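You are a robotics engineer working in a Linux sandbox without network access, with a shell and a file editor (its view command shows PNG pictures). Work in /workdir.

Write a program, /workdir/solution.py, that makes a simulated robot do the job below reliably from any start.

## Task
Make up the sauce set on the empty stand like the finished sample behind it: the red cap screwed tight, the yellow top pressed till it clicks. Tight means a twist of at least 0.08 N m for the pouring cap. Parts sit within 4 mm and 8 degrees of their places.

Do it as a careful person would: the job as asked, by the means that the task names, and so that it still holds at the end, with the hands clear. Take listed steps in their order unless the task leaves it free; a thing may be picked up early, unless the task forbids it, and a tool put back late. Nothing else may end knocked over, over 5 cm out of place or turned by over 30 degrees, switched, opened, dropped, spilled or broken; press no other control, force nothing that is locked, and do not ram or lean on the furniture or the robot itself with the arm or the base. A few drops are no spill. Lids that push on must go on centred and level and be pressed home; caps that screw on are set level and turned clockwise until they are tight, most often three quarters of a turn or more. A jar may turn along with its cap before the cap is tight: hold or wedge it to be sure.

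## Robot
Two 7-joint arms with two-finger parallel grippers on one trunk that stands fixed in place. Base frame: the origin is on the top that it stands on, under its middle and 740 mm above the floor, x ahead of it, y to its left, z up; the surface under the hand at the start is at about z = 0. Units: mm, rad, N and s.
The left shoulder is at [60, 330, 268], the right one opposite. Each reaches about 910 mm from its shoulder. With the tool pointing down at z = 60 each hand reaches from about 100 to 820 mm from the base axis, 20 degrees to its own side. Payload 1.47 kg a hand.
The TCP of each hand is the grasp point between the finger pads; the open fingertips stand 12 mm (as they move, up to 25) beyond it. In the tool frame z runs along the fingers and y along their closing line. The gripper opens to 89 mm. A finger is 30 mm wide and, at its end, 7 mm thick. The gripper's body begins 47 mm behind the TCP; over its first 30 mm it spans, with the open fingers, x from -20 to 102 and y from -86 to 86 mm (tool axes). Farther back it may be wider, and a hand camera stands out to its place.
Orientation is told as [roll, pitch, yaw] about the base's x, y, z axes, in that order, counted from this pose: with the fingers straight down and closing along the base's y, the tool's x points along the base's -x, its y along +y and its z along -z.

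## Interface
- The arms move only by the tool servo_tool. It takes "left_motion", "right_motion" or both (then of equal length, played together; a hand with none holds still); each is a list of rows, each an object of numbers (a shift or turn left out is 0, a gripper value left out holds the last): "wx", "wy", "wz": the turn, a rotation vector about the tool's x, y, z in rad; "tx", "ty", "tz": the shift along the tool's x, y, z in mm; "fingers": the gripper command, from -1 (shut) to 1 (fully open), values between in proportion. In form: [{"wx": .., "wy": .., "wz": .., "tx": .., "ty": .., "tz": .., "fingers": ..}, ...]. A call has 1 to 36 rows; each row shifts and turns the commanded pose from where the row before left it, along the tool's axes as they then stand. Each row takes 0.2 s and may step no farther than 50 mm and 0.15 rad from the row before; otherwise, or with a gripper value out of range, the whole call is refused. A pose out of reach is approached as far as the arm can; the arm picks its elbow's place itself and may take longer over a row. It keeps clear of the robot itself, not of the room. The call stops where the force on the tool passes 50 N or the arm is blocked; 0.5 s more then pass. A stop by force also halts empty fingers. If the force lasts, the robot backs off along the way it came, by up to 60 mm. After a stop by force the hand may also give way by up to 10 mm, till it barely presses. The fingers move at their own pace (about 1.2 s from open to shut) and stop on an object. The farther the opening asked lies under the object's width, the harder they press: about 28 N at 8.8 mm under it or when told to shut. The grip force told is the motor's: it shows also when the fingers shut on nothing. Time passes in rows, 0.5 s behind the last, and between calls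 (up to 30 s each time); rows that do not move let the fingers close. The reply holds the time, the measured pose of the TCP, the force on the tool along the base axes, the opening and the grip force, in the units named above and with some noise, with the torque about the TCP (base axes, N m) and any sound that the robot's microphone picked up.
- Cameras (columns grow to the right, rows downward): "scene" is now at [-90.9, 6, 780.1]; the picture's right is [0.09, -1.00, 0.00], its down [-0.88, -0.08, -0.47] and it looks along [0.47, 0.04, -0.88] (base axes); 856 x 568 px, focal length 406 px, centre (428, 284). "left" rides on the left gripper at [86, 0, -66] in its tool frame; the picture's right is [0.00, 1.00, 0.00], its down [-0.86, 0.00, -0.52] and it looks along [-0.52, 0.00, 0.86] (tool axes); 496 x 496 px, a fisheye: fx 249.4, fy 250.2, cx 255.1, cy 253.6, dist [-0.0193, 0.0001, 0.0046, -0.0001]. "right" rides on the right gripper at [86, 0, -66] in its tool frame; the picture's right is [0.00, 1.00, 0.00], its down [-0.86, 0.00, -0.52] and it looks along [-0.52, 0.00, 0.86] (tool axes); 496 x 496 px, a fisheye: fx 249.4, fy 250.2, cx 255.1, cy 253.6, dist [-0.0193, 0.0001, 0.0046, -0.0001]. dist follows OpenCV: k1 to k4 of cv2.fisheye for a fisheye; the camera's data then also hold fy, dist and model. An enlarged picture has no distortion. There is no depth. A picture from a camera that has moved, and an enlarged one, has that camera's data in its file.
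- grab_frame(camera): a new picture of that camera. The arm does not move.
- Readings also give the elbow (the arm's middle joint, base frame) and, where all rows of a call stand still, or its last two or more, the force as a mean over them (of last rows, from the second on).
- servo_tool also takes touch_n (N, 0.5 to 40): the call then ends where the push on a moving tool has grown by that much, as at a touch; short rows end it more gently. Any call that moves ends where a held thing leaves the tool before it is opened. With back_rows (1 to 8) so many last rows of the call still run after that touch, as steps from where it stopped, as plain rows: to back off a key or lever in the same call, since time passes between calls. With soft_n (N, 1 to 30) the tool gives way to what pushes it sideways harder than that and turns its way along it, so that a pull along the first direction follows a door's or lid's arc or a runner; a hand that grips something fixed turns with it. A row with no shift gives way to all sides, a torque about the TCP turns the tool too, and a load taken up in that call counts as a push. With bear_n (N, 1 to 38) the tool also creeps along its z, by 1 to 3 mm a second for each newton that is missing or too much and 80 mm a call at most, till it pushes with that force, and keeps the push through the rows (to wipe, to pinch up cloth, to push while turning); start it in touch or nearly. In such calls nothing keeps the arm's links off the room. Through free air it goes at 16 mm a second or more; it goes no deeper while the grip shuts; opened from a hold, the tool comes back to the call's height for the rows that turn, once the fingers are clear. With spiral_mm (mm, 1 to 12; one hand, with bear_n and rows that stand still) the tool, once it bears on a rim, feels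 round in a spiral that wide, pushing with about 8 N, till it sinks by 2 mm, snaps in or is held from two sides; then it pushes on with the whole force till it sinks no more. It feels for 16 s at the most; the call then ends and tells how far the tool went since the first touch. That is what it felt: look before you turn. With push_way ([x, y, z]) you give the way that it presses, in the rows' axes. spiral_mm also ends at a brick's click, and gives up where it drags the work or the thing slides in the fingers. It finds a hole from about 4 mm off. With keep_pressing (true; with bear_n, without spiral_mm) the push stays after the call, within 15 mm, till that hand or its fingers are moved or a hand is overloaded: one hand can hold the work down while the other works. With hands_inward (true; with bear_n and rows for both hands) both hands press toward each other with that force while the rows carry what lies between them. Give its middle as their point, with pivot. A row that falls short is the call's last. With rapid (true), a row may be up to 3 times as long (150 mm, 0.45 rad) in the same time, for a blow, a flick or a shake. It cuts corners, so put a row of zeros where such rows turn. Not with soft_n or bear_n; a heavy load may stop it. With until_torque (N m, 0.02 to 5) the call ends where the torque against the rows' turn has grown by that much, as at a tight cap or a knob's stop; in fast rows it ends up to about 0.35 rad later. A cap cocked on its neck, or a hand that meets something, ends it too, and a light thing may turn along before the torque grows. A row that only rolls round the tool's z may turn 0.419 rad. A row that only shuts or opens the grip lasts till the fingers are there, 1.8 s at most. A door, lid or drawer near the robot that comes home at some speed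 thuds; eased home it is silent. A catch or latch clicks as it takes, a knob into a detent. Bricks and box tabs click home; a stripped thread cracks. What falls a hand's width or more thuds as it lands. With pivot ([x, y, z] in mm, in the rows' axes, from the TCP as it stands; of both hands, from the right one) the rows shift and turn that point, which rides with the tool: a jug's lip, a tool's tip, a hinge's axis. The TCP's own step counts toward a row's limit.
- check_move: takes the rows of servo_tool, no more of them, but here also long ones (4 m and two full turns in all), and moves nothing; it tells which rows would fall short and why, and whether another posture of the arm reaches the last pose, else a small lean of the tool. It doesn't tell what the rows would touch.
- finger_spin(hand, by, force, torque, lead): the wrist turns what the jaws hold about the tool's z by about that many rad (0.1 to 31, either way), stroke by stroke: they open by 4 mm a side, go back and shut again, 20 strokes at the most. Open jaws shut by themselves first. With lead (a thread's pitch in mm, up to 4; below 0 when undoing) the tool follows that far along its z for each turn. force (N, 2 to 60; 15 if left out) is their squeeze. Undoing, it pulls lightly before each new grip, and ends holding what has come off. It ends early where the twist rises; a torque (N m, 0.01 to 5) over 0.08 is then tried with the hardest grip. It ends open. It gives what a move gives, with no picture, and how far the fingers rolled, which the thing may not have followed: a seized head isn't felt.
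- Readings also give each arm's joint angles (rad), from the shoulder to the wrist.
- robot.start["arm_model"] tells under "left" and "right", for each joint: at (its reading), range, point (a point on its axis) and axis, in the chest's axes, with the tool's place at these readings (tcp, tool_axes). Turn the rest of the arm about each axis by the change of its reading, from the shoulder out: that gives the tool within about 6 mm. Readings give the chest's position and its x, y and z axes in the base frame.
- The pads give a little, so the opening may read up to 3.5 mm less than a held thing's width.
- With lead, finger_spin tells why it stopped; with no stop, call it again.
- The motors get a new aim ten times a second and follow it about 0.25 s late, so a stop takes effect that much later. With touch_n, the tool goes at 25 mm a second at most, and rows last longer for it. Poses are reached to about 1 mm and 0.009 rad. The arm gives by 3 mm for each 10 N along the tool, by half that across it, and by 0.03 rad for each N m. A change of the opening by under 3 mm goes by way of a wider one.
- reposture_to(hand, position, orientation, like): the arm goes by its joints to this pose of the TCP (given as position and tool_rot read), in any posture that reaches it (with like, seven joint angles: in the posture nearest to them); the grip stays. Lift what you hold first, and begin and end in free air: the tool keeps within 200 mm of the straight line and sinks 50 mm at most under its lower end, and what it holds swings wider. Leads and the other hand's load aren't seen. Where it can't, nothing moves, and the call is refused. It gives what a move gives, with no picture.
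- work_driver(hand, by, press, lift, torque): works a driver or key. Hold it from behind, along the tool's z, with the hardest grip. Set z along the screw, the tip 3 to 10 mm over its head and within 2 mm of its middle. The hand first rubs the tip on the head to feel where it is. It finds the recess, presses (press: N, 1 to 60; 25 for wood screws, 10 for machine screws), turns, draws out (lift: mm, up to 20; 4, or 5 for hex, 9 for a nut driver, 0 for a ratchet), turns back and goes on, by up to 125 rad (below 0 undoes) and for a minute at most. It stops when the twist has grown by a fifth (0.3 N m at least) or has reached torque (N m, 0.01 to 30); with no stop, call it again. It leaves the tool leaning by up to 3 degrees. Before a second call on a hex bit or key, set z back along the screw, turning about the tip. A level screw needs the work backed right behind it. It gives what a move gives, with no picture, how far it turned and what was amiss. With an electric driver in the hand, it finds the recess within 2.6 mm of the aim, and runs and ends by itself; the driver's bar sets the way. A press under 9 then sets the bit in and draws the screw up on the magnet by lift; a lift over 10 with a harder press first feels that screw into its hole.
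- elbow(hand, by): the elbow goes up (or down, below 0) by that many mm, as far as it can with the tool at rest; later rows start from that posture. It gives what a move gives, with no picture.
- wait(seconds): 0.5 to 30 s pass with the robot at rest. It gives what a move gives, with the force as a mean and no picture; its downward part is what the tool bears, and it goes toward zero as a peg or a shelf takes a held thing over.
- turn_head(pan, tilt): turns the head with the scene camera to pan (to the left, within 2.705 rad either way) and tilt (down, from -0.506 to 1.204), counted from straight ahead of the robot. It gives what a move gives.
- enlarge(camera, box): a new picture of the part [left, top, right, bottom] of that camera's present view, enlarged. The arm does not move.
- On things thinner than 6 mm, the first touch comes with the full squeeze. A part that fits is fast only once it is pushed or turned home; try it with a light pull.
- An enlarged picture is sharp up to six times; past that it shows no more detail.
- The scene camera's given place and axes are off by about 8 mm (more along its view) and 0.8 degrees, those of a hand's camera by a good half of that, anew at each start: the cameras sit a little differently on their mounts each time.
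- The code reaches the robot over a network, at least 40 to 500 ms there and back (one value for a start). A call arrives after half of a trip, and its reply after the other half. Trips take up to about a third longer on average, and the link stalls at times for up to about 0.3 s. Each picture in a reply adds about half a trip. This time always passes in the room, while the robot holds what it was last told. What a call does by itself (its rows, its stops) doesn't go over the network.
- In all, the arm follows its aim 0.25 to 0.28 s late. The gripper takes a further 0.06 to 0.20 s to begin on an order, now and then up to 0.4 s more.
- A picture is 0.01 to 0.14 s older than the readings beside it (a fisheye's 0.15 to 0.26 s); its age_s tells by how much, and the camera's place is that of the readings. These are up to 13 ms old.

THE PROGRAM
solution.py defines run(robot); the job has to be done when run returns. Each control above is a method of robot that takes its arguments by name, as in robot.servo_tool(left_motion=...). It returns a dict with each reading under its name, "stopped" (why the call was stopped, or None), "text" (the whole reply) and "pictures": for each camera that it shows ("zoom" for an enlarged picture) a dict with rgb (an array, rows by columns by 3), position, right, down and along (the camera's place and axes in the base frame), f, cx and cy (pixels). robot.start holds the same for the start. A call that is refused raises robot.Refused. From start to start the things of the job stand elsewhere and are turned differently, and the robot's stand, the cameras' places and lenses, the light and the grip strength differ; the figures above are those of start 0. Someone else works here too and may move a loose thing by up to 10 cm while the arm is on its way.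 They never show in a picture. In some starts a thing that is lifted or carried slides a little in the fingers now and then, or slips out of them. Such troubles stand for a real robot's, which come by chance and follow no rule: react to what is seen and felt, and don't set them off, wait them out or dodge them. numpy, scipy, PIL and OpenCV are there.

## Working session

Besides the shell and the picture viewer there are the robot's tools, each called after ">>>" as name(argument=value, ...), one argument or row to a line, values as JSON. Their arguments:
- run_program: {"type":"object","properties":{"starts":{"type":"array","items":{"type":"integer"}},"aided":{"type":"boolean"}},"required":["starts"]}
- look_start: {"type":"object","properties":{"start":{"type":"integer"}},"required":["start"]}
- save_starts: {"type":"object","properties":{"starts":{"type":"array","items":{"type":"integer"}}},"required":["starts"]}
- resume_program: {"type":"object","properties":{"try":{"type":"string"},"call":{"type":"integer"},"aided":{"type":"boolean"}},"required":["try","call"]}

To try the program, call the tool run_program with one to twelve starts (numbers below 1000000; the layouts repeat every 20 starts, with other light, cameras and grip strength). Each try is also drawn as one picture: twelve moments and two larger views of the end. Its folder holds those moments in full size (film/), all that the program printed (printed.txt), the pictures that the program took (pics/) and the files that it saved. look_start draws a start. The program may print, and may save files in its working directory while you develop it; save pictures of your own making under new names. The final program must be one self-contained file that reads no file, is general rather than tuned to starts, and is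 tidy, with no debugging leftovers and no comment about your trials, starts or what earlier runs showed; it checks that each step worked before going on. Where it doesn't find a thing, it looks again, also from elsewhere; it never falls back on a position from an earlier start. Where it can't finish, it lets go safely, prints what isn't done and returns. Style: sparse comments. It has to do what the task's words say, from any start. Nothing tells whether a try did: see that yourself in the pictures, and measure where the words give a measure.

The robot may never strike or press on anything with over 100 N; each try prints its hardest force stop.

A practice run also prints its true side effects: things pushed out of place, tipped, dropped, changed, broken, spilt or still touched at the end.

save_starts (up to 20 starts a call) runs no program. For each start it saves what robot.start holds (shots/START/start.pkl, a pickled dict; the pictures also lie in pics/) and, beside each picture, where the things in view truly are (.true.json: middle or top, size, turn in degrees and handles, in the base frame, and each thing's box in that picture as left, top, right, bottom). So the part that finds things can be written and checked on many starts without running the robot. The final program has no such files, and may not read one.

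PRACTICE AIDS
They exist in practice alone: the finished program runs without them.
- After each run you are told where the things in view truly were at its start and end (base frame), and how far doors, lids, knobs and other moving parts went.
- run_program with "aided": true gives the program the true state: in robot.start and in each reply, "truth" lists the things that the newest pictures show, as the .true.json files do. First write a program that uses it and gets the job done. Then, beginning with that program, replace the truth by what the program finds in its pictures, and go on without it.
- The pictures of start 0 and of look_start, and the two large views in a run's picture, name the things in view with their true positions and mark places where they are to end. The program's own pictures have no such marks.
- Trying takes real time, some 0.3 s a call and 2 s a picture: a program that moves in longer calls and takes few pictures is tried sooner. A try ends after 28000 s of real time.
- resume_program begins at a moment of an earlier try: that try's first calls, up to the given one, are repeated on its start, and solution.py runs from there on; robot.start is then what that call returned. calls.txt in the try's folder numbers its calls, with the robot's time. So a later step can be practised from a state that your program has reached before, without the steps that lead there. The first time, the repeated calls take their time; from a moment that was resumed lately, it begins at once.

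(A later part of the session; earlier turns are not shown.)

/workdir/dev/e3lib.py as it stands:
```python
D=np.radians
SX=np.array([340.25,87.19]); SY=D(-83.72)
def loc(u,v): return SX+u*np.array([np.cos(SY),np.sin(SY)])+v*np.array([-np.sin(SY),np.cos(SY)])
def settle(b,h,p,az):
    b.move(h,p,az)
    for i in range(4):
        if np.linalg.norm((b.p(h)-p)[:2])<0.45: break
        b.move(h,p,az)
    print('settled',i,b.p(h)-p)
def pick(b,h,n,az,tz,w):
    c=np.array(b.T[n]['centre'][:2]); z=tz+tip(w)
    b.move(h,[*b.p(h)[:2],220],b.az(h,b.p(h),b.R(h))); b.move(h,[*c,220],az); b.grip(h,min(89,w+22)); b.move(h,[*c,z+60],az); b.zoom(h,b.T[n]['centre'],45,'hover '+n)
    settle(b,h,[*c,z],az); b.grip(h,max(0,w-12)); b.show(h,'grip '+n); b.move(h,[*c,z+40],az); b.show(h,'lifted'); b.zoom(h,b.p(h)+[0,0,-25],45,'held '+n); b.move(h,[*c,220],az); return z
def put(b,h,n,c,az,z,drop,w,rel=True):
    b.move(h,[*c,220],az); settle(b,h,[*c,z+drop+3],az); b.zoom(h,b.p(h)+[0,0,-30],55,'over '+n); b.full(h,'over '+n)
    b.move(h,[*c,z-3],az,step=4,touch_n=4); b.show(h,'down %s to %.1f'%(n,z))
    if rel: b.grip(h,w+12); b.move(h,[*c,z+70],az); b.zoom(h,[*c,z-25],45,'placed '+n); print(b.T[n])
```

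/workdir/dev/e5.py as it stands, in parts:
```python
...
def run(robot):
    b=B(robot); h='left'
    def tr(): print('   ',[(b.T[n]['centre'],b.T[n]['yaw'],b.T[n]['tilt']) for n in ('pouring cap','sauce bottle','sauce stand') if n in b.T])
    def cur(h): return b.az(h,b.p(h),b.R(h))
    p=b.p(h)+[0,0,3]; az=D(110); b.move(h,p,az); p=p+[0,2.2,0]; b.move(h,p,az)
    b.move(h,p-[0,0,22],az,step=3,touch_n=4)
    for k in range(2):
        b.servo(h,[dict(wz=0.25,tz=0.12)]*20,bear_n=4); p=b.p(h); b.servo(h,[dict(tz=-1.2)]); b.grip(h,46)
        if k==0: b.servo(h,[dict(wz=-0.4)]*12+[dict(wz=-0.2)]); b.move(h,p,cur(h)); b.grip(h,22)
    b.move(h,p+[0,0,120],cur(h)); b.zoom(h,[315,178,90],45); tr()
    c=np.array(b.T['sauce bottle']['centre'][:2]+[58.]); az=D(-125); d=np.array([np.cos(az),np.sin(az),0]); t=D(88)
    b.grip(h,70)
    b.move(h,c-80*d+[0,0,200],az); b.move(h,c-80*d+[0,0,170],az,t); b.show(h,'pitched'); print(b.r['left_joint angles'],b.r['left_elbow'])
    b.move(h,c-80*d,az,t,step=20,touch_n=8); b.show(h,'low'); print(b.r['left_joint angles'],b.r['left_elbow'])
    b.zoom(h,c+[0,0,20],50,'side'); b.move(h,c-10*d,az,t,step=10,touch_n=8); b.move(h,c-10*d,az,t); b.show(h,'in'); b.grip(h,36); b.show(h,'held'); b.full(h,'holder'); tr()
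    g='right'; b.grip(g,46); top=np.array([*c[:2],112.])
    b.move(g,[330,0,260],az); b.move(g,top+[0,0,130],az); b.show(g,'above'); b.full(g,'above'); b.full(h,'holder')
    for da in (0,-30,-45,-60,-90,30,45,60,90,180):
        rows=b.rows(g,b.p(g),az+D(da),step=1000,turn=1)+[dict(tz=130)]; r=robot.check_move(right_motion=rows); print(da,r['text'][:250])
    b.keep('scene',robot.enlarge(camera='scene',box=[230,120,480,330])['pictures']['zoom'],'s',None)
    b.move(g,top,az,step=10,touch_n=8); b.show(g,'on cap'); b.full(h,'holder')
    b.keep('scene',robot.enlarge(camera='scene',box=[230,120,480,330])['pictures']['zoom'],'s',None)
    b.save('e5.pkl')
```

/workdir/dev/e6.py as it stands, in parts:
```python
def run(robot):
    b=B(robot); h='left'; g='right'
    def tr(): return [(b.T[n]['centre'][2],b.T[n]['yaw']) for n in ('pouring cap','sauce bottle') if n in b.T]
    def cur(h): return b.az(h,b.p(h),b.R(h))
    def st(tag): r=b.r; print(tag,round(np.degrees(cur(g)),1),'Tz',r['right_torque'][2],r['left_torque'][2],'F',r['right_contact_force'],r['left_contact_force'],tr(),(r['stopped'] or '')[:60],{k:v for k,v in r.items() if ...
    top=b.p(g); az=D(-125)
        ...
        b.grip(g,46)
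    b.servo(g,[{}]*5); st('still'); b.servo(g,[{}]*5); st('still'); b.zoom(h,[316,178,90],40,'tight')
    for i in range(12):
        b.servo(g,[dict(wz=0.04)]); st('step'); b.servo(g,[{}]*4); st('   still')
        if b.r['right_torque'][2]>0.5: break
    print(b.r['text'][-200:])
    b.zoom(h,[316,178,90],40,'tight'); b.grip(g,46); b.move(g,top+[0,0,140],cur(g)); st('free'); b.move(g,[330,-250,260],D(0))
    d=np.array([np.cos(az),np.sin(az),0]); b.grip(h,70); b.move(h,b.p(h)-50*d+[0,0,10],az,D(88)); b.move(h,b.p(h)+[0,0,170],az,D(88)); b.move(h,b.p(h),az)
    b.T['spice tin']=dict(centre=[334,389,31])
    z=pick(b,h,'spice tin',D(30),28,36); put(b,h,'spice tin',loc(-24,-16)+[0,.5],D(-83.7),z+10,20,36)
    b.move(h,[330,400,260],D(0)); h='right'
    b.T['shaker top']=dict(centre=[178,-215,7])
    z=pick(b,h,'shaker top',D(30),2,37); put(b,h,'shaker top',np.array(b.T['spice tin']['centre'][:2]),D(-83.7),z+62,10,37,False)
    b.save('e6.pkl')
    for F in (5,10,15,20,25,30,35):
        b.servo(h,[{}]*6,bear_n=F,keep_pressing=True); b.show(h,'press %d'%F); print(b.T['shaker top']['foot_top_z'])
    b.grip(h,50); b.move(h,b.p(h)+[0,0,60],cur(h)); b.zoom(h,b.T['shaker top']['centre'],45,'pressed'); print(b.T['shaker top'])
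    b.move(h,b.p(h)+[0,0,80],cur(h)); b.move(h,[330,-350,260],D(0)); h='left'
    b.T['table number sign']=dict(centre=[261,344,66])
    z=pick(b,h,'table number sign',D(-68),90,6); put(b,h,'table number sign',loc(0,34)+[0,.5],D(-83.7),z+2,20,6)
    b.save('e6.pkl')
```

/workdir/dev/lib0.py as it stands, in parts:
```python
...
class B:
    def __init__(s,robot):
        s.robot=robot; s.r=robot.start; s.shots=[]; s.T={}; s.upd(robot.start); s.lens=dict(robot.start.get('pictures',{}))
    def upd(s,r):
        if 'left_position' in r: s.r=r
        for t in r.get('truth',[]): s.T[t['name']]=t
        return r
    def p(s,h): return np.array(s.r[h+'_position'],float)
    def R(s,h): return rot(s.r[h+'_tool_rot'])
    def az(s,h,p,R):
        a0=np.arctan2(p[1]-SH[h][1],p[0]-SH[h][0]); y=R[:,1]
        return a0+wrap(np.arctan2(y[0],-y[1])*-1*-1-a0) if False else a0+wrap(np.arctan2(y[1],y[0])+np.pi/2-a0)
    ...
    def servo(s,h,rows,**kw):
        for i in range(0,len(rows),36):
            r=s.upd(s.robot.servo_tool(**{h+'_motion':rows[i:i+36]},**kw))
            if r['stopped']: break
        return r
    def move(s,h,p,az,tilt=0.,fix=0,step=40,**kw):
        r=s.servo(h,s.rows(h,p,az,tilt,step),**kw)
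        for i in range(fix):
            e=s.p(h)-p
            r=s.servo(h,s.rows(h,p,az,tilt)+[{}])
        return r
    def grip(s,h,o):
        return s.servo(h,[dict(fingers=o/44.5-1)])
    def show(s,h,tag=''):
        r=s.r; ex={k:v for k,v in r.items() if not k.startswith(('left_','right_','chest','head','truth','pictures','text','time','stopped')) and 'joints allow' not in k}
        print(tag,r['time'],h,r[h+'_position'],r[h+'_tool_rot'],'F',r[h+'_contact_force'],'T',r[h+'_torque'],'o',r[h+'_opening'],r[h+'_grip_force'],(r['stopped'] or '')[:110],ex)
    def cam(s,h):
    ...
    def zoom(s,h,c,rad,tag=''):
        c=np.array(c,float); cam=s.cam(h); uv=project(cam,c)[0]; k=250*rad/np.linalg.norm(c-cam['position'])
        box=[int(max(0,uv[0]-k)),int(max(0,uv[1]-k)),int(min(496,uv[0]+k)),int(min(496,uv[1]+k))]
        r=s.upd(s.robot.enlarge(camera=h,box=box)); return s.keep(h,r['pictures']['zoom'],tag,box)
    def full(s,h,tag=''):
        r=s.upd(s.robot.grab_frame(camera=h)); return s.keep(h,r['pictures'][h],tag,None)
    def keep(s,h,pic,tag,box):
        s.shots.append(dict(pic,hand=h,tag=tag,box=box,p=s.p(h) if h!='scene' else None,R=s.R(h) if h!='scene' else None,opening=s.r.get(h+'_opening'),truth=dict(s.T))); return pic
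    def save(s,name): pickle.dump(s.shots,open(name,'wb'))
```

View /workdir/dev/m.png

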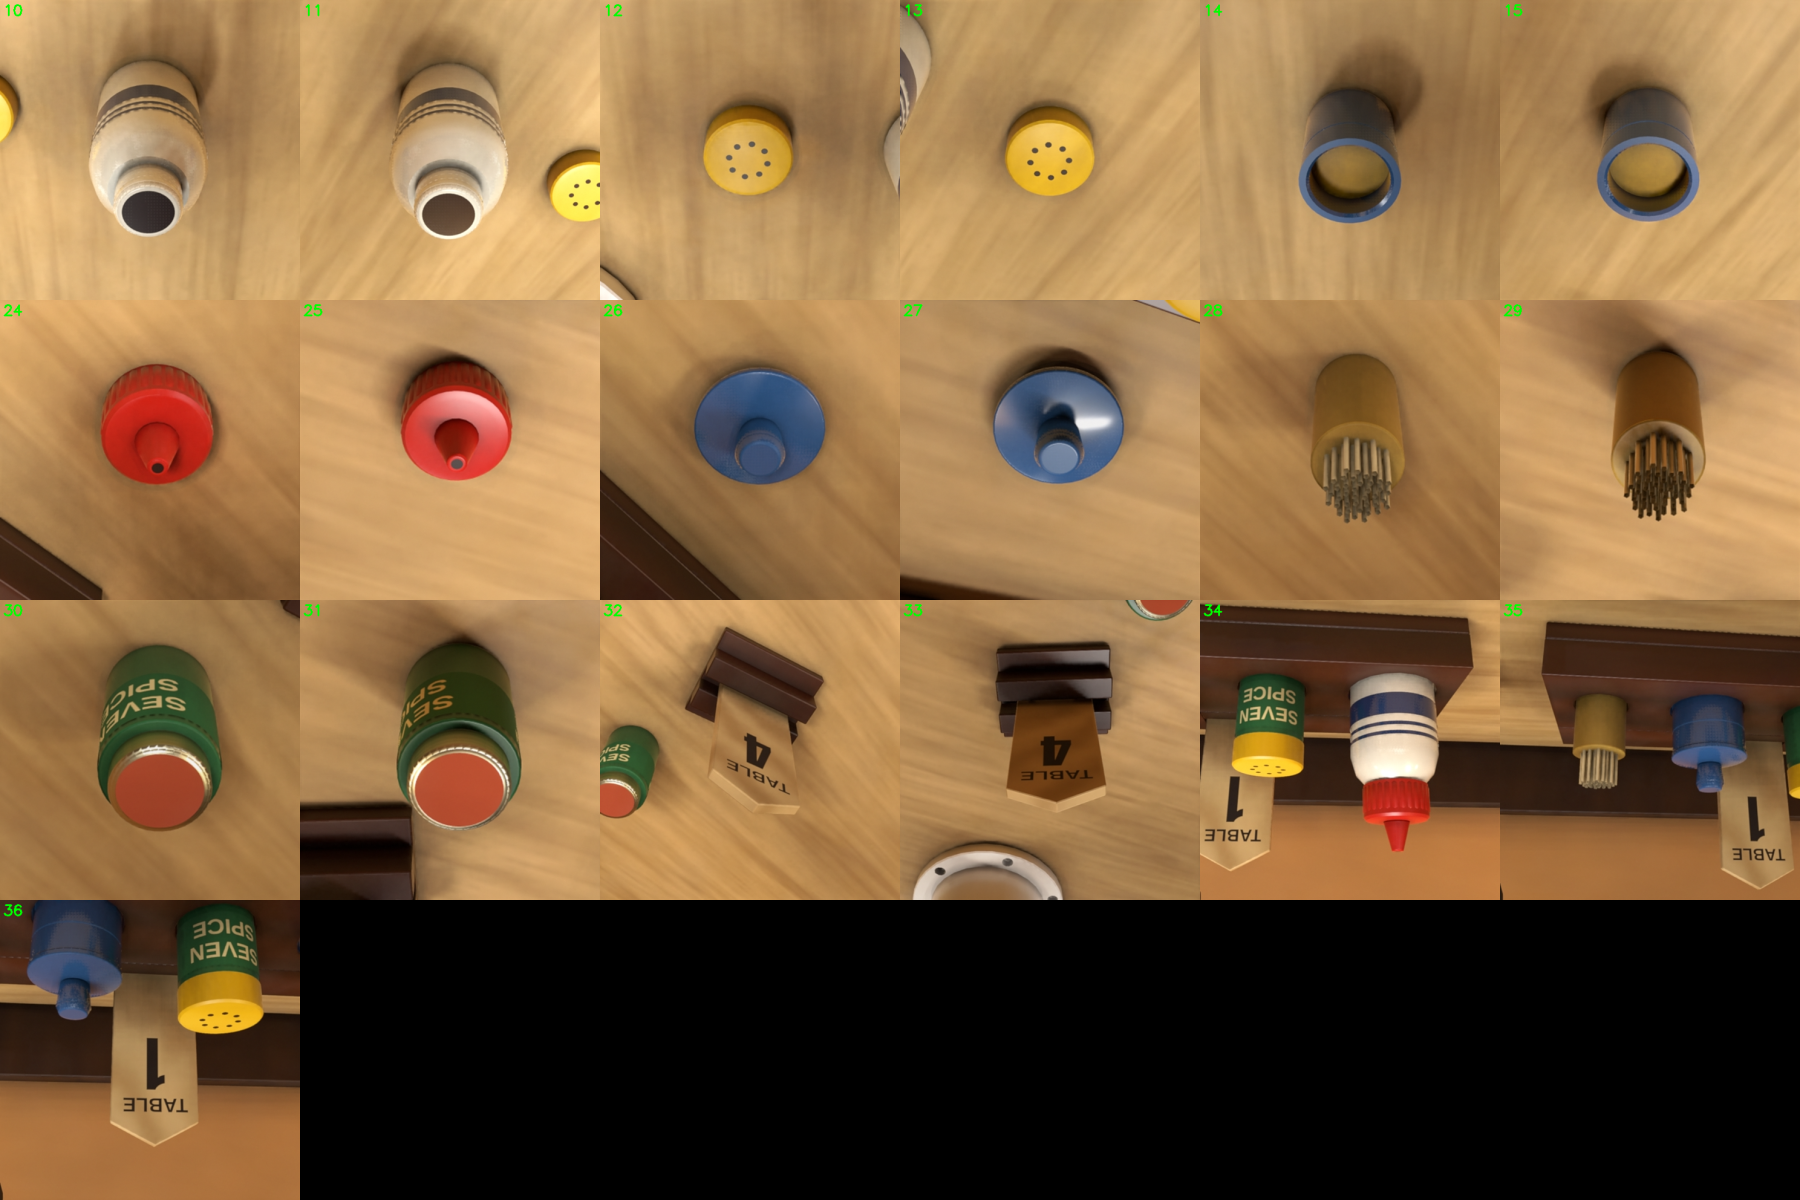

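View /workdir/dev/all0.png

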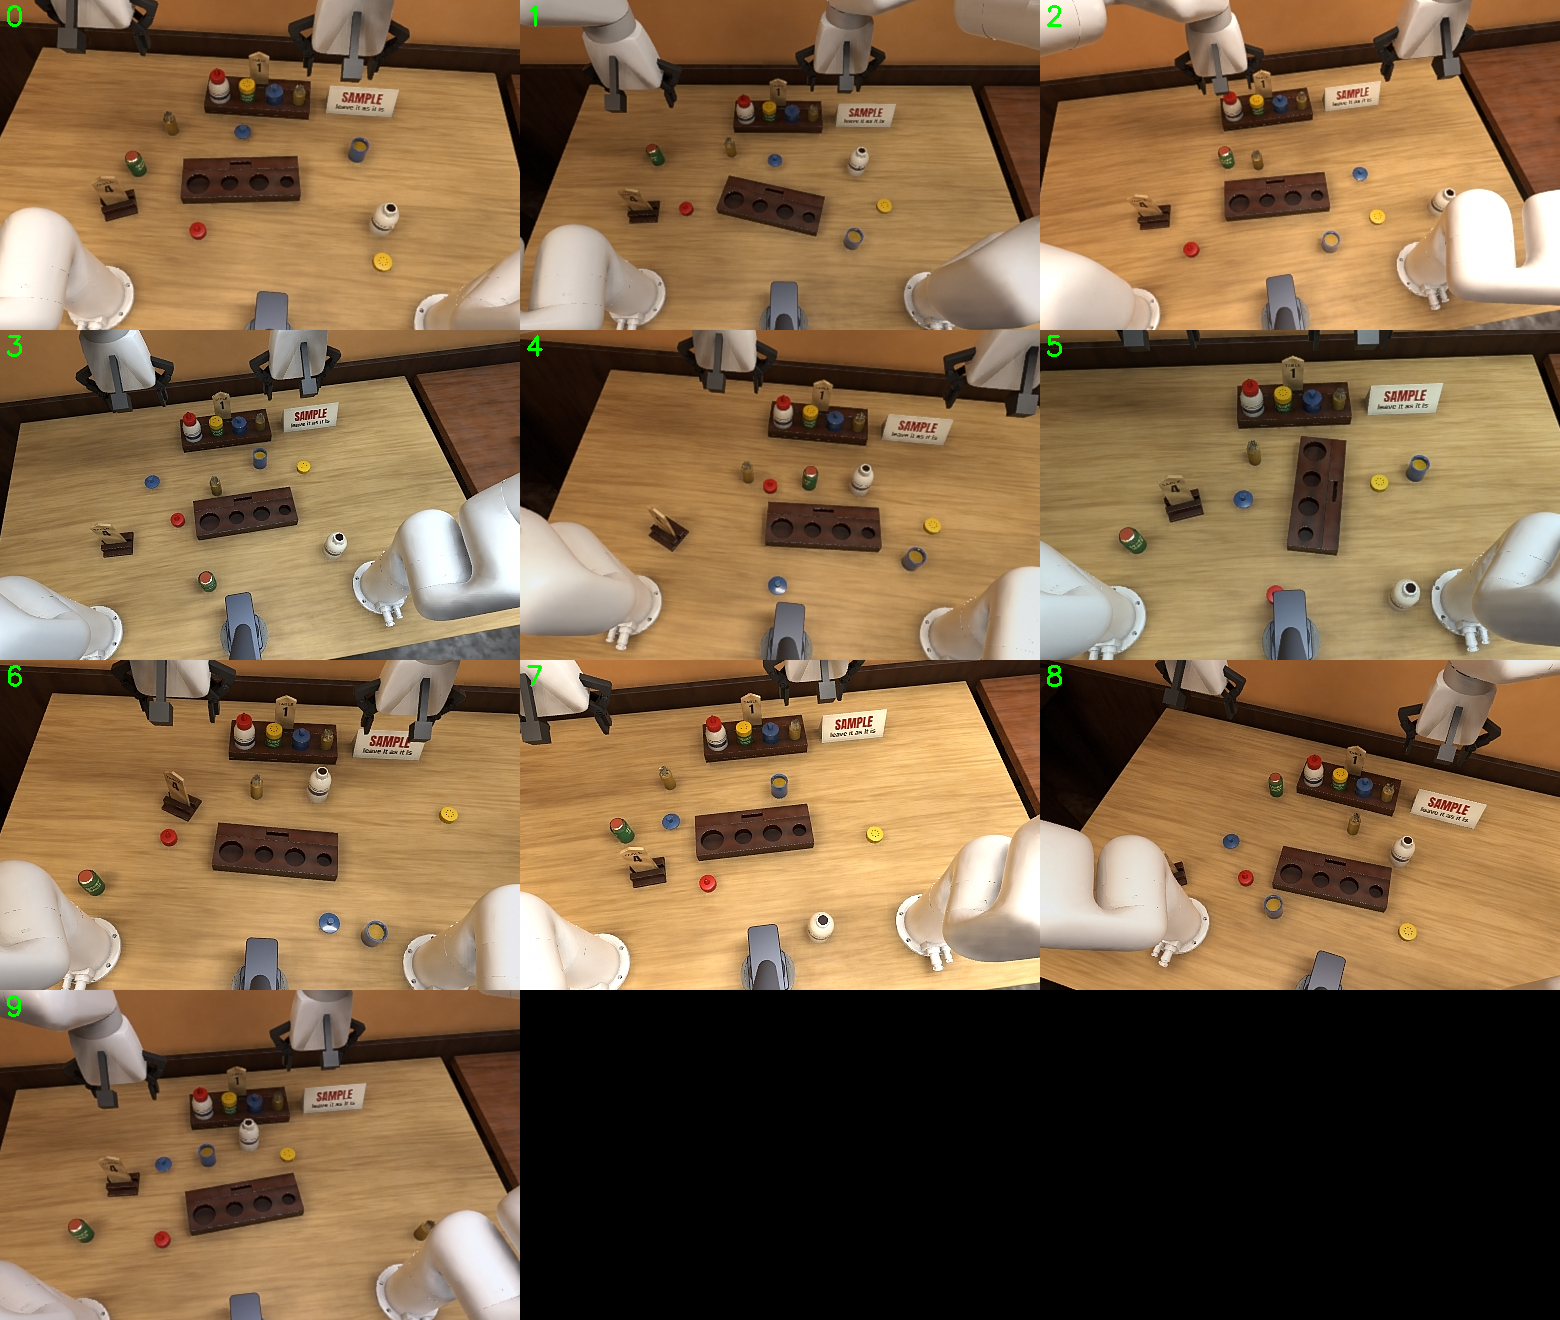

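```bash
cd /workdir && tail -5 runs/010_start0/calls.txt; tail -22 runs/010_start0/printed.txt; head -30 runs/011_start0/printed.txt | cut -c1-250
cat > dev/e8.py <<'E'
def run(robot):
    b=B(robot); h='left'; g='right'
    def tr(): return [(b.T[n]['centre'][2],b.T[n]['yaw']) for n in ('pouring cap','sauce bottle') if n in b.T]
    def cur(h): return b.az(h,b.p(h),b.R(h))
    def ex(r): return {k:v for k,v in r.items() if not k.startswith(('left_','right_','chest','head','truth','pictures','text','time','stopped')) and 'joints allow' not in k}
    def st(tag): r=b.r; print(tag,round(np.degrees(cur(g)),1),'Tz',r['right_torque'][2],r['left_torque'][2],'F',r['right_contact_force'],r['left_contact_force'],tr(),(r['stopped'] or '')[:60],ex(r))
    top=b.p(g); az=D(-125); st('begin'); a0=cur(g)
    for k in range(8):
        b.grip(g,22); b.servo(g,[{}]*5); st('shut')
        b.servo(g,[dict(wz=0.04,tz=0.02)]*15,until_torque=0.12); st('turn')
        if b.r['stopped']: break
        b.grip(g,46); b.servo(g,[dict(wz=-0.3)]*2)
    b.servo(g,[{}]*5); st('still'); b.servo(g,[{}]*5); st('still'); b.zoom(h,[316,178,90],40,'tight')
    for i in range(16):
        b.servo(g,[dict(wz=0.03)]+[{}]*5); st('step')
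        if abs(b.r['right_torque'][2])>0.7: break
    print(b.r['text'])
    b.zoom(h,[316,178,90],40,'tight'); b.grip(g,46); b.move(g,top+[0,0,140],cur(g)); st('free'); b.move(g,[330,-150,260],D(150)); b.move(g,[330,-300,260],D(30))
    d=np.array([np.cos(az),np.sin(az),0]); b.grip(h,70); b.move(h,b.p(h)-50*d+[0,0,10],az,D(88)); b.move(h,b.p(h)+[0,0,170],az,D(88)); b.move(h,b.p(h),az); b.show(h,'up'); print(b.r['left_joint angles'])
    b.upd(robot.reposture_to(hand=h,position=[380,330,260],orientation=[0,0,-np.pi/2],like=[0,-0.54,0,2.44,0,1.23,1.57]))
    b.full(h); b.keep('scene',b.upd(robot.grab_frame(camera='scene'))['pictures']['scene'],'s',None); print(b.T['spice tin'])
    z=pick(b,h,'spice tin',D(30),28,36); put(b,h,'spice tin',loc(-24,-16)+[0,.5],D(-83.7),z+10,20,36)
    b.move(h,[330,400,260],D(0)); h='right'
    b.T['shaker top']=dict(centre=[178,-215,7])
    z=pick(b,h,'shaker top',D(30),2,37); put(b,h,'shaker top',np.array(b.T['spice tin']['centre'][:2]),D(-3.7),z+62,10,37,False)
    b.save('e8.pkl')
    for i in range(22):
        b.servo(h,[dict(tz=0.7)]+[{}]*3); b.show(h,'press'); 
        if b.r[h+'_contact_force'][2]>38 or b.r['stopped']: break
    print(b.r['text'])
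    b.servo(h,[dict(tz=-3)]*3); b.grip(h,50); b.move(h,b.p(h)+[0,0,60],cur(h)); b.zoom(h,b.T['shaker top']['centre'],45,'pressed'); print(b.T['shaker top'])
    b.move(h,b.p(h)+[0,0,80],cur(h)); b.move(h,[330,-350,260],D(0)); h='left'
    b.T['table number sign']=dict(centre=[261,344,66])
    z=pick(b,h,'table number sign',D(-68),90,6); put(b,h,'table number sign',loc(0,34)+[0,.5],D(-83.7),z+2,20,6)
    b.save('e8.pkl')
E
cat dev/lib0.py dev/e3lib.py dev/e8.py > solution.py
```

```text
177 263.2 s check_move
178 263.5 s enlarge
179 269.7 s servo_tool
180 270.0 s grab_frame
181 270.4 s enlarge
    [([315.0, 178.0, 102.0], -147.0, 0), ([315.0, 178.0, 54.0], 117.0, 0), ([340.0, 88.0, 15.0], -84.0, 0)]
pitched 228.0 left [360.6, 244.4, 227.4] [-0.002, 1.531, 0.962] F [0.3, 0.4, 0.0] T [-0.03, 0.0, 0.0] o 70.4 0.1  {}
[0.272, 0.464, -0.644, 2.049, 0.843, 2.232, -2.847] [231.2, 315.0, 510.6]
low 235.6 left [359.6, 243.6, 58.9] [0.042, 1.536, 0.993] F [0.0, 0.0, -0.1] T [0.0, 0.0, -0.01] o 70.4 0.0  {}
[0.07, 0.864, -0.374, 1.934, 0.843, 1.998, -3.06] [314.4, 330.4, 421.5]
in 240.7 left [320.8, 185.9, 58.7] [-0.11, 1.531, 0.85] F [0.2, 1.2, 1.0] T [0.01, 0.01, 0.0] o 70.4 0.1  {}
held 242.5 left [320.6, 186.0, 58.7] [-0.107, 1.532, 0.853] F [-0.2, 1.1, -0.1] T [0.0, 0.01, -0.05] o 46.8 27.2  {}
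    [([316.0, 178.0, 102.0], -147.0, 0), ([316.0, 178.0, 54.0], 117.0, 0), ([340.0, 88.0, 15.0], -84.0, 0)]
above 259.1 right [315.5, 179.1, 241.1] [-0.002, -0.002, 0.963] F [0.5, 0.4, -0.5] T [-0.02, -0.01, 0.0] o 46.3 0.1  {}
0 every row is in reach
-30 every row is in reach
-45 every row is in reach
-60 every row is in reach
-90 every row is in reach
30 every row is in reach
45 every row is in reach
60 every row is in reach
90 every row is in reach
180 every row is in reach
on cap 269.7 right [315.0, 177.7, 112.8] [-0.002, -0.002, 0.96] F [-0.1, 0.0, 0.2] T [-0.03, -0.03, -0.02] o 46.3 0.0  {}
shut -90.6 Tz 0.02 0.01 F [-0.9, 0.6, 0.2] [1.9, -0.8, -0.5] [(103.0, -147.0), (54.0, 117.0)]  {}
turn 212.9 Tz 0.01 0.02 F [0.0, -0.6, -1.3] [-0.7, -0.6, 2.3] [(102.0, 156.0), (54.0, 117.0)]  {}
shut 212.9 Tz 0.0 -0.02 F [-1.0, -1.0, 1.1] [0.7, 1.0, 1.2] [(102.0, 156.0), (54.0, 117.0)]  {}
turn 212.9 Tz 0.03 0.02 F [0.0, -0.1, 0.0] [0.1, 0.1, 0.5] [(102.0, 156.0), (54.0, 117.0)]  {}
shut 212.9 Tz -0.03 0.0 F [0.9, 0.4, 0.3] [-0.8, -0.3, -0.1] [(102.0, 156.0), (54.0, 117.0)]  {}
turn 212.9 Tz 0.03 0.0 F [0.3, -0.2, -0.6] [-0.3, 0.5, -0.3] [(102.0, 156.0), (54.0, 117.0)]  {}
shut 213.0 Tz 0.01 0.0 F [-0.3, 0.1, 0.7] [0.0, -0.4, 0.1] [(102.0, 157.0), (54.0, 117.0)]  {}
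turn 213.0 Tz 0.03 0.0 F [0.1, -0.4, 0.4] [0.1, -1.0, 1.1] [(102.0, 157.0), (54.0, 117.0)]  {}
still 213.0 Tz 0.01 -0.01 F [-0.6, 0.3, -0.2] [0.1, 0.3, 0.2] [(102.0, 157.0), (54.0, 117.0)]  {}
still 213.0 Tz -0.01 0.01 F [0.2, -0.1, 0.3] [0.7, -0.5, 0.2] [(102.0, 157.0), (54.0, 117.0)]  {}
step 212.9 Tz -0.03 0.02 F [-0.6, 1.7, -0.4] [-0.2, 0.6, 0.6] [(102.0, 157.0), (54.0, 117.0)]  {}
   still 213.0 Tz 0.02 -0.01 F [-0.4, -0.3, 0.1] [0.3, -0.6, -0.2] [(102.0, 157.0), (54.0, 117.0)]  {}
step 213.0 Tz 0.0 -0.02 F [0.6, 1.2, 0.1] [-0.1, -0.2, -0.3] [(102.0, 157.0), (54.0, 117.0)]  {}
   still 213.0 Tz 0.0 -0.02 F [0.4, 0.8, -0.2] [-0.4, -0.3, 0.3] [(102.0, 157.0), (54.0, 117.0)]  {}
step 213.0 Tz 0.04 -0.03 F [-0.4, 0.1, 0.3] [-0.2, 0.6, -0.2] [(102.0, 157.0), (54.0, 117.0)]  {}
   still 213.0 Tz -0.01 0.0 F [0.5, 0.1, 1.0] [0.6, -0.8, -0.1] [(102.0, 157.0), (54.0, 117.0)]  {}
step 213.0 Tz 0.01 -0.04 F [0.1, -0.6, -0.3] [0.5, -0.6, 0.0] [(102.0, 157.0), (54.0, 117.0)]  {}
   still 213.0 Tz 0.02 0.04 F [0.1, -0.1, 0.4] [-0.4, 0.0, -0.6] [(102.0, 157.0), (54.0, 117.0)]  {}
step 213.0 Tz 0.01 -0.04 F [0.0, 0.9, 0.7] [-0.1, 0.1, -0.5] [(102.0, 157.0), (54.0, 117.0)]  {}
   still 213.0 Tz -0.03 0.03 F [0.0, -1.4, -0.3] [-1.1, -0.3, 0.2] [(102.0, 157.0), (54.0, 117.0)]  {}
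step 213.0 Tz 0.02 0.0 F [0.0, 0.9, 0.2] [-0.3, 0.1, -0.4] [(102.0, 157.0), (54.0, 117.0)]  {}
   still 213.0 Tz -0.01 -0.01 F [0.0, -0.8, 0.6] [0.2, -0.8, -0.1] [(102.0, 157.0), (54.0, 117.0)]  {}
step 213.0 Tz 0.0 0.0 F [-0.5, -0.2, 0.1] [0.0, 0.5, 0.3] [(102.0, 157.0), (54.0, 117.0)]  {}
   still 213.0 Tz -0.02 -0.04 F [0.1, 1.2, -0.4] [-0.4, 0.1, -0.2] [(102.0, 157.0), (54.0, 117.0)]  {}
step 213.0 Tz 0.01 0.01 F [0.0, -0.3, 0.7] [0.5, 0.9, 0.6] [(102.0, 157.0), (54.0, 117.0)]  {}
   still 213.0 Tz -0.01 -0.02 F [-0.1, 0.5, 0.0] [-0.4, 0.2, -0.3] [(102.0, 157.0), (54.0, 117.0)]  {}
step 213.0 Tz 0.03 0.01 F [0.1, 0.9, 0.1] [0.1, 0.1, 0.3] [(102.0, 157.0), (54.0, 117.0)]  {}
   still 213.0 Tz -0.01 0.03 F [1.0, 0.2, -0.6] [-0.4, 0.3, 0.9] [(102.0, 157.0), (54.0, 117.0)]  {}
step 213.0 Tz 0.0 0.03 F [0.2, 0.0, -0.1] [-0.2, -0.2, -0.2] [(102.0, 157.0), (54.0, 117.0)]  {}
   still 213.0 Tz 0.0 -0.01 F [-0.2, 0.4, -0.5] [0.1, 0.3, -0.3] [(102.0, 157.0), (54.0, 117.0)]  {}
```

>>> resume_program(
  try="runs/010_start0",
  call=181,
  aided=true,
)

```text
start 0: the program ran to its end; ended at 513 s after 150 calls; force stops 0; side effects: none; picture: runs/014_start0/film.png
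truly, at the start (base frame, mm): sauce stand middle [340.0, 87.0, 15.0], turned -84.0 degrees; sauce bottle middle [260.0, -216.0, 44.0], turned 34.0 degrees; spice tin middle [353.0, 323.0, 31.0], turned 80.0 degrees; mustard pot middle [434.0, -171.0, 23.0], turned -32.0 degrees; toothpick pot middle [469.0, 266.0, 33.0], turned -18.0 degrees; table number sign middle [261.0, 344.0, 66.0], turned -68.0 degrees; mustard pot lid middle [476.0, 98.0, 14.0], turned -76.0 degrees; pouring cap middle [213.0, 164.0, 17.0], turned -40.0 degrees; shaker top middle [178.0, -215.0, 7.0], turned 169.0 degrees; sample mustard pot lid middle [564.0, 30.0, 63.0], turned -90.0 degrees; sample toothpick pot middle [564.0, -30.0, 43.0], turned -90.0 degrees; sample pouring cap middle [564.0, 162.0, 101.0], turned -90.0 degrees; sample shaker top middle [564.0, 94.0, 69.0], turned 0.0 degrees; sample mustard pot middle [564.0, 30.0, 33.0], turned -90.0 degrees; sign holder middle [261.0, 344.0, 12.0], turned -68.0 degrees; sample card middle [580.0, -180.0, 35.0], turned -90.0 degrees
truly, at the end (base frame, mm): sauce stand middle [341.0, 88.0, 15.0], turned -84.0 degrees; sauce bottle middle [316.0, 178.0, 54.0], turned 117.0 degrees; spice tin middle [323.0, 111.0, 41.0], turned -32.0 degrees; mustard pot middle [329.0, 46.0, 33.0], turned -32.0 degrees; toothpick pot middle [335.0, -13.0, 43.0], turned -8.0 degrees; table number sign middle [374.0, 92.0, 68.0], turned -84.0 degrees; mustard pot lid middle [330.0, 47.0, 63.0], turned 20.0 degrees; pouring cap middle [316.0, 178.0, 101.0], turned 62.0 degrees; shaker top middle [178.0, -215.0, 7.0], turned 169.0 degrees; sample pouring cap middle [564.0, 162.0, 101.0], turned -90.0 degrees; sample shaker top middle [564.0,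 94.0, 69.0], turned 0.0 degrees; sample mustard pot lid middle [564.0, 30.0, 63.0], turned -90.0 degrees; sample spice tin middle [564.0, 94.0, 41.0], turned 0.0 degrees; sample sauce bottle middle [564.0, 162.0, 54.0], turned -90.0 degrees; sample mustard pot middle [564.0, 30.0, 33.0], turned -90.0 degrees; sample toothpick pot middle [564.0, -30.0, 43.0], turned -90.0 degrees
 -2.5, 18.3] T [-0.03, 0.08, 0.01] o 26.9 4.2  {}
press 466.3 right [323.1, 111.3, 94.7] [-0.007, -0.002, 3.077] F [-1.3, -2.5, 19.2] T [-0.03, 0.03, -0.02] o 26.4 3.9  {}
press 468.0 right [323.4, 111.4, 94.6] [-0.007, -0.002, 3.079] F [-2.2, -2.1, 20.6] T [-0.06, 0.03, 0.0] o 26.9 3.8  {}
press 469.6 right [323.7, 111.6, 94.4] [-0.005, -0.003, 3.079] F [-2.9, -3.9, 22.3] T [-0.11, 0.05, 0.01] o 27.2 4.4  {}
press 471.2 right [323.6, 111.9, 94.4] [-0.003, -0.002, 3.077] F [-2.2, -4.5, 23.0] T [-0.15, 0.06, 0.01] o 27.2 5.1  {}
press 472.8 right [323.7, 111.8, 94.4] [-0.005, -0.002, 3.079] F [-2.0, -3.5, 25.4] T [-0.19, 0.04, -0.05] o 27.2 5.2  {}
press 474.4 right [323.8, 111.9, 94.3] [-0.005, -0.002, 3.079] F [-3.5, -4.8, 26.8] T [-0.22, 0.13, 0.03] o 27.2 5.5  {}
time: 474.4
left_position: [329.1, 399.0, 260.3]
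left_tool_rot: [-0.004, 0.002, -3.142]
left_contact_force: [-0.3, 0.0, 0.0]
left_mean force: [0.0, -0.03, 0.11]
left_torque: [-0.01, 0.0, 0.0]
left_opening: 48.2
left_grip_force: 0.0
left_joint angles: [0.19, -0.75, -0.34, 2.541, -0.241, 1.328, -0.003]
left_elbow: [-97.6, 377.3, 514.5]
right_position: [323.8, 111.9, 94.3]
right_tool_rot: [-0.005, -0.002, 3.079]
right_contact_force: [-3.5, -4.8, 26.8]
right_mean force: [-2.75, -4.59, 26.92]
right_torque: [-0.22, 0.13, 0.03]
right_opening: 27.2
right_grip_force: 5.5
right_joint angles: [-1.587, -0.372, 2.587, 2.035, 0.276, 0.801, 0.901]
right_elbow: [92.1, -180.4, 525.6]
right joints allow a turn about the tool's z of: [2.618, -4.014]
chest position: [0.0, -0.0, 267.9]
chest axes: [[1.0, 0.0, 0.0003], [0.0, 1.0, 0.0001], [-0.0003, -0.0001, 1.0]]
head pan, tilt: [0.087, 1.08]
{'name': 'shaker top', 'centre': [178.0, -215.0, 7.0], 'size': [37.0, 37.0, 14.0], 'yaw': 169.0, 'tilt': 0, 'foot_top_z': [0.0, 14.0]}
settled 3 [-0.5   0.4   0.37]
grip table number sign 498.6 left [260.7, 344.4, 115.1] [0.005, -0.009, 1.949] F [-0.3, 0.3, -0.2] T [0.0, 0.02, 0.0] o 5.8 27.1  {}
lifted 499.6 left [261.2, 343.3, 155.0] [0.0, 0.001, 1.958] F [-0.4, 0.0, -0.1] T [0.0, -0.01, 0.02] o 5.8 26.8  {}
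settled 1 [-0.15 -0.41 -0.03]
down table number sign to 116.6 509.9 left [374.5, 91.4, 135.3] [0.0, -0.002, 1.676] F [-1.5, 0.5, -0.1] T [0.02, 0.01, -0.04] o 5.8 27.0 stopped in row 3 (left hand): the force on the tool changed by as much as was asked; the commanded pose now li {}
{'name': 'table number sign', 'centre': [374.0, 92.0, 68.0], 'size': [46.0, 6.0, 116.0], 'yaw': -84.0, 'tilt': 0, 'foot_top_z': [10.0, 126.0]}
```

```bash
cd /workdir && cut -c1-260 runs/014_start0/printed.txt | head -110
```

```text
begin 235.0 Tz -0.02 0.04 F [1.1, 0.7, 0.4] [0.2, -0.4, 0.0] [(102.0, -147.0), (54.0, 117.0)]  {'2.70 times; it has an f, cx and cy of its own': '', 'arm_model': {'left': {'at': [1.41005, -0.89204, -0.73199, 2.13436, -0.55432, 1.72543, -2.34031], 'range': [[-3
shut 235.0 Tz 0.02 -0.03 F [-0.6, 0.1, 0.0] [-0.5, 0.4, -0.3] [(102.0, -147.0), (54.0, 117.0)]  {}
turn 200.6 Tz 0.0 0.06 F [0.8, 0.1, -0.5] [0.0, -2.1, 0.5] [(102.0, 178.0), (54.0, 117.0)]  {}
shut 234.8 Tz 0.0 -0.01 F [0.9, -0.8, 0.6] [-0.5, 0.8, 0.3] [(102.0, 178.0), (54.0, 117.0)]  {}
turn 200.8 Tz 0.0 0.02 F [0.0, 2.0, -0.8] [0.7, -1.9, 0.2] [(102.0, 145.0), (54.0, 117.0)]  {}
shut 235.1 Tz 0.05 -0.01 F [-0.4, 1.1, 1.3] [0.4, -0.9, -0.4] [(102.0, 145.0), (54.0, 117.0)]  {}
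turn 200.6 Tz -0.01 0.0 F [-0.3, 1.0, -2.2] [1.1, -2.0, 2.0] [(102.0, 110.0), (54.0, 117.0)]  {}
shut 235.3 Tz 0.02 -0.01 F [-1.5, 0.7, 0.8] [1.5, -0.8, -0.2] [(102.0, 110.0), (54.0, 117.0)]  {}
turn 201.0 Tz 0.09 -0.08 F [-0.4, -0.6, 0.3] [1.6, 0.2, 0.6] [(101.0, 76.0), (54.0, 117.0)]  {}
shut 235.3 Tz -0.02 0.01 F [-1.2, 1.0, 0.2] [0.9, -0.7, 0.5] [(101.0, 76.0), (54.0, 117.0)]  {}
turn 231.3 Tz -0.04 0.05 F [-1.3, 0.5, -0.5] [0.7, -0.8, -0.1] [(101.0, 71.0), (54.0, 117.0)] stopped in row 3 (right hand): the torque grew by the amount {}
still 231.3 Tz -0.07 0.07 F [-0.7, -0.5, 1.0] [0.1, 0.1, 0.0] [(101.0, 71.0), (54.0, 117.0)]  {}
still 231.3 Tz -0.07 0.1 F [0.5, 0.9, -0.4] [-0.8, 0.1, 0.4] [(101.0, 71.0), (54.0, 117.0)]  {}
step 230.1 Tz 0.17 -0.11 F [-0.1, 0.9, -0.5] [0.2, -0.2, 0.2] [(101.0, 70.0), (54.0, 117.0)]  {}
step 228.3 Tz 0.14 -0.15 F [0.3, -0.4, 0.8] [0.4, 0.7, 0.8] [(101.0, 68.0), (54.0, 117.0)]  {}
step 226.6 Tz 0.14 -0.14 F [-0.7, 0.9, 0.8] [-0.3, -1.2, 1.0] [(101.0, 66.0), (54.0, 117.0)]  {}
step 225.0 Tz 0.14 -0.12 F [0.1, 0.5, 0.2] [-0.1, -1.2, 0.5] [(101.0, 65.0), (54.0, 117.0)]  {}
step 223.1 Tz 0.11 -0.1 F [0.4, -0.4, 0.0] [-0.5, 0.0, 0.4] [(101.0, 63.0), (54.0, 117.0)]  {}
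step 221.9 Tz 0.46 -0.5 F [-0.2, 0.8, 0.4] [-0.3, -0.7, 0.1] [(101.0, 62.0), (54.0, 116.0)]  {}
step 220.3 Tz 0.42 -0.42 F [-0.5, 2.9, -0.4] [0.8, -1.5, 0.0] [(101.0, 62.0), (54.0, 116.0)]  {}
step 218.5 Tz 0.41 -0.41 F [-2.0, 1.8, 0.6] [1.5, -1.6, 0.3] [(101.0, 62.0), (54.0, 116.0)]  {}
step 217.0 Tz 0.36 -0.34 F [-1.4, 0.5, -0.3] [1.7, -1.3, 0.8] [(101.0, 62.0), (54.0, 116.0)]  {}
step 214.9 Tz 0.33 -0.32 F [-1.1, -0.2, -0.4] [0.6, -1.3, 0.3] [(101.0, 62.0), (54.0, 116.0)]  {}
step 213.4 Tz 0.33 -0.3 F [-0.9, -0.1, 0.6] [1.3, 0.0, 0.8] [(101.0, 62.0), (54.0, 117.0)]  {}
step 211.3 Tz 0.28 -0.27 F [0.1, 0.2, -0.6] [0.0, -0.7, -0.3] [(101.0, 62.0), (54.0, 117.0)]  {}
step 209.7 Tz 0.26 -0.25 F [-0.2, 0.1, 0.3] [1.0, 0.0, 0.2] [(101.0, 62.0), (54.0, 117.0)]  {}
step 208.1 Tz 0.23 -0.21 F [-1.4, 0.4, 0.5] [1.4, -0.5, 0.3] [(101.0, 62.0), (54.0, 117.0)]  {}
step 206.0 Tz 0.14 -0.15 F [-0.8, -0.4, -0.2] [0.4, 1.0, 1.2] [(101.0, 62.0), (54.0, 117.0)]  {}
step 204.4 Tz 0.16 -0.19 F [-0.3, -0.6, -0.4] [-0.1, -0.3, 1.9] [(101.0, 62.0), (54.0, 117.0)]  {}
time: 355.9
left_position: [320.6, 185.8, 58.9]
left_tool_rot: [-0.108, 1.533, 0.848]
left_contact_force: [-0.1, -0.3, 1.9]
left_mean force: [-0.11, -0.08, 0.96]
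left_torque: [0.02, -0.02, -0.19]
left_opening: 46.9
left_grip_force: 28.0
left_joint angles: [0.136, 0.752, -0.295, 2.145, 0.909, 1.854, -3.063]
left_elbow: [297.5, 312.0, 446.9]
right_position: [315.3, 177.5, 112.7]
right_tool_rot: [0.002, -0.002, 0.426]
right_contact_force: [-0.3, -0.6, -0.4]
right_mean force: [0.03, 0.14, -0.22]
right_torque: [0.01, 0.02, 0.16]
right_opening: 33.9
right_grip_force: 27.8
right_joint angles: [0.154, 0.953, 1.283, 1.719, -0.97, 1.25, -1.885]
right_elbow: [296.5, -240.9, 426.2]
right joints allow a turn about the tool's z of: [5.411, -1.222]
chest position: [0.1, -0.0, 267.9]
chest axes: [[1.0, 0.0, 0.0], [0.0, 1.0, 0.0], [0.0, 0.0, 1.0]]
head pan, tilt: [0.087, 1.08]
free 203.9 Tz -0.01 -0.01 F [0.6, -0.3, 0.7] [-0.8, -1.0, 0.5] [(101.0, 63.0), (54.0, 117.0)]  {}
up 374.2 left [350.5, 227.3, 238.6] [0.0, 0.002, 0.961] F [-0.7, 0.0, 0.2] T [-0.04, 0.0, -0.02] o 69.9 0.1  {}
[0.26, -0.572, 0.066, 2.527, 0.042, 1.187, -1.88]
{'name': 'spice tin', 'centre': [334.0, 389.0, 31.0], 'size': [36.0, 36.0, 61.0], 'yaw': 79.0, 'tilt': 0, 'foot_top_z': [0.0, 61.0]}
settled 2 [0.1  0.4  0.68]
grip spice tin 392.0 left [333.9, 389.3, 53.2] [0.002, 0.007, -2.613] F [-0.3, 0.3, 0.8] T [0.01, 0.02, 0.02] o 36.0 28.1  {}
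lifted 393.0 left [332.8, 388.9, 92.6] [-0.002, 0.0, -2.622] F [-0.4, 0.3, -0.7] T [0.0, 0.02, 0.0] o 36.0 28.6  {}
settled 3 [ 0.48 -0.7   0.88]
down spice tin to 62.2 408.0 left [321.4, 109.0, 63.5] [-0.001, 0.0, 1.684] F [0.2, 0.4, -0.2] T [0.02, 0.04, 0.02] o 35.6 28.4 stopped in row 7 (left hand): the force on the tool changed by as much as was asked; the commanded pose now li {}
{'name': 'spice tin', 'centre': [321.0, 110.0, 41.0], 'size': [36.0, 36.0, 61.0], 'yaw': -31.0, 'tilt': 0, 'foot_top_z': [10.0, 71.0]}
settled 3 [-1.    1.4  93.96]
grip shaker top 427.9 right [177.0, -213.6, 120.1] [0.0, 0.0, -2.62] F [-0.4, 0.0, -0.1] T [0.02, 0.0, -0.04] o 25.0 0.1  {}
lifted 429.0 right [177.0, -213.6, 120.1] [0.0, 0.0, -2.62] F [0.0, 0.4, 0.3] T [-0.01, 0.01, 0.03] o 25.0 0.2  {'right hand out of reach, approached as far as the arm can': "row 1 (row 1: the arm would meet the robot's body; short by 27.0 mm and 0.0 rad)"}
settled 1 [ 0.2  -0.4   0.36]
down shaker top to 88.1 438.7 right [320.7, 108.9, 96.0] [-0.002, 0.0, 3.079] F [-0.4, 0.3, 0.7] T [0.01, 0.03, 0.0] o 25.0 0.1 stopped in row 4 (right hand): the force on the tool changed by as much as was asked; the commanded pose now l {}
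press 440.4 right [321.7, 108.7, 96.2] [0.0, -0.007, 3.079] F [0.5, 0.4, 1.3] T [0.01, -0.01, -0.04] o 25.0 0.1  {}
press 442.0 right [321.7, 108.8, 96.0] [-0.002, -0.007, 3.079] F [0.8, -0.9, 2.7] T [0.01, 0.0, -0.01] o 25.0 0.3  {}
press 443.6 right [321.7, 108.8, 96.0] [-0.002, -0.007, 3.079] F [-0.1, -0.4, 2.4] T [0.03, -0.01, 0.04] o 25.0 0.7  {}
press 445.2 right [321.4, 108.9, 95.9] [0.0, -0.003, 3.077] F [0.4, 0.8, 4.7] T [0.11, -0.01, -0.01] o 25.0 0.1  {}
press 446.9 right [321.6, 109.6, 95.5] [-0.002, -0.003, 3.079] F [-0.3, 0.2, 4.8] T [0.06, -0.01, -0.01] o 25.0 0.3  {}
press 448.5 right [322.0, 109.8, 95.3] [-0.002, -0.005, 3.079] F [-1.2, 0.7, 7.5] T [0.08, -0.04, 0.01] o 25.6 1.4  {}
press 450.1 right [321.9, 109.8, 95.2] [-0.002, -0.003, 3.079] F [0.0, 0.0, 6.9] T [0.09, -0.05, -0.01] o 25.6 0.8  {}
press 451.7 right [322.1, 110.1, 95.2] [-0.004, -0.003, 3.079] F [0.1, -1.5, 9.5] T [0.06, 0.01, -0.01] o 25.6 1.4  {}
press 453.4 right [322.4, 110.0, 95.2] [-0.006, -0.003, 3.079] F [-1.1, -0.5, 10.2] T [0.05, -0.02, -0.01] o 26.1 1.4  {}
press 455.0 right [322.3, 110.1, 95.2] [-0.006, -0.002, 3.077] F [0.1, -1.0, 11.5] T [0.07, 0.0, -0.03] o 26.1 1.1  {}
press 456.6 right [322.7, 110.5, 95.0] [-0.006, -0.003, 3.079] F [-1.6, -1.7, 13.9] T [0.01, 0.03, 0.03] o 26.1 2.9  {}
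press 458.2 right [322.4, 110.9, 94.9] [-0.006, -0.003, 3.079] F [-0.5, -0.4, 14.0] T [0.01, 0.01, -0.01] o 26.1 3.0  {}
press 459.8 right [322.6, 111.3, 94.8] [-0.006, -0.002, 3.079] F [-0.9, -1.5, 15.3] T [0.01, 0.04, -0.01] o 26.6 2.6  {}
press 461.4 right [322.9, 111.4, 94.7] [-0.006, -0.003, 3.077] F [-1.5, -3.3, 18.3] T [-0.03, 0.05, 0.01] o 26.9 4.0  {}
press 463.0 right [323.0, 111.4, 94.7] [-0.006, -0.002, 3.077] F [-0.5, -2.1, 16.7] T [-0.01, 0.04, -0.01] o 26.9 4.2  {}
press 464.7 right [323.1, 111.4, 94.7] [-0.006, -0.002, 3.077] F [-1.3, -2.5, 18.3] T [-0.03, 0.08, 0.01] o 26.9 4.2  {}
press 466.3 right [323.1, 111.3, 94.7] [-0.007, -0.002, 3.077] F [-1.3, -2.5, 19.2] T [-0.03, 0.03, -0.02] o 26.4 3.9  {}
press 468.0 right [323.4, 111.4, 94.6] [-0.007, -0.002, 3.079] F [-2.2, -2.1, 20.6] T [-0.06, 0.03, 0.0] o 26.9 3.8  {}
press 469.6 right [323.7, 111.6, 94.4] [-0.005, -0.003, 3.079] F [-2.9, -3.9, 22.3] T [-0.11, 0.05, 0.01] o 27.2 4.4  {}
press 471.2 right [323.6, 111.9, 94.4] [-0.003, -0.002, 3.077] F [-2.2, -4.5, 23.0] T [-0.15, 0.06, 0.01] o 27.2 5.1  {}
press 472.8 right [323.7, 111.8, 94.4] [-0.005, -0.002, 3.079] F [-2.0, -3.5, 25.4] T [-0.19, 0.04, -0.05] o 27.2 5.2  {}
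press 474.4 right [323.8, 111.9, 94.3] [-0.005, -0.002, 3.079] F [-3.5, -4.8, 26.8] T [-0.22, 0.13, 0.03] o 27.2 5.5  {}
time: 474.4
left_position: [329.1, 399.0, 260.3]
left_tool_rot: [-0.004, 0.002, -3.142]
left_contact_force: [-0.3, 0.0, 0.0]
left_mean force: [0.0, -0.03, 0.11]
left_torque: [-0.01, 0.0, 0.0]
left_opening: 48.2
left_grip_force: 0.0
left_joint angles: [0.19, -0.75, -0.34, 2.541, -0.241, 1.328, -0.003]
left_elbow: [-97.6, 377.3, 514.5]
right_position: [323.8, 111.9, 94.3]
right_tool_rot: [-0.005, -0.002, 3.079]
right_contact_force: [-3.5, -4.8, 26.8]
right_mean force: [-2.75, -4.59, 26.92]
right_torque: [-0.22, 0.13, 0.03]
right_opening: 27.2
right_grip_force: 5.5
right_joint angles: [-1.587, -0.372, 2.587, 2.035, 0.276, 0.801, 0.901]
right_elbow: [92.1, -180.4, 525.6]
right joints allow a turn about the tool's z of: [2.618, -4.014]
chest position: [0.0, -0.0, 267.9]
```

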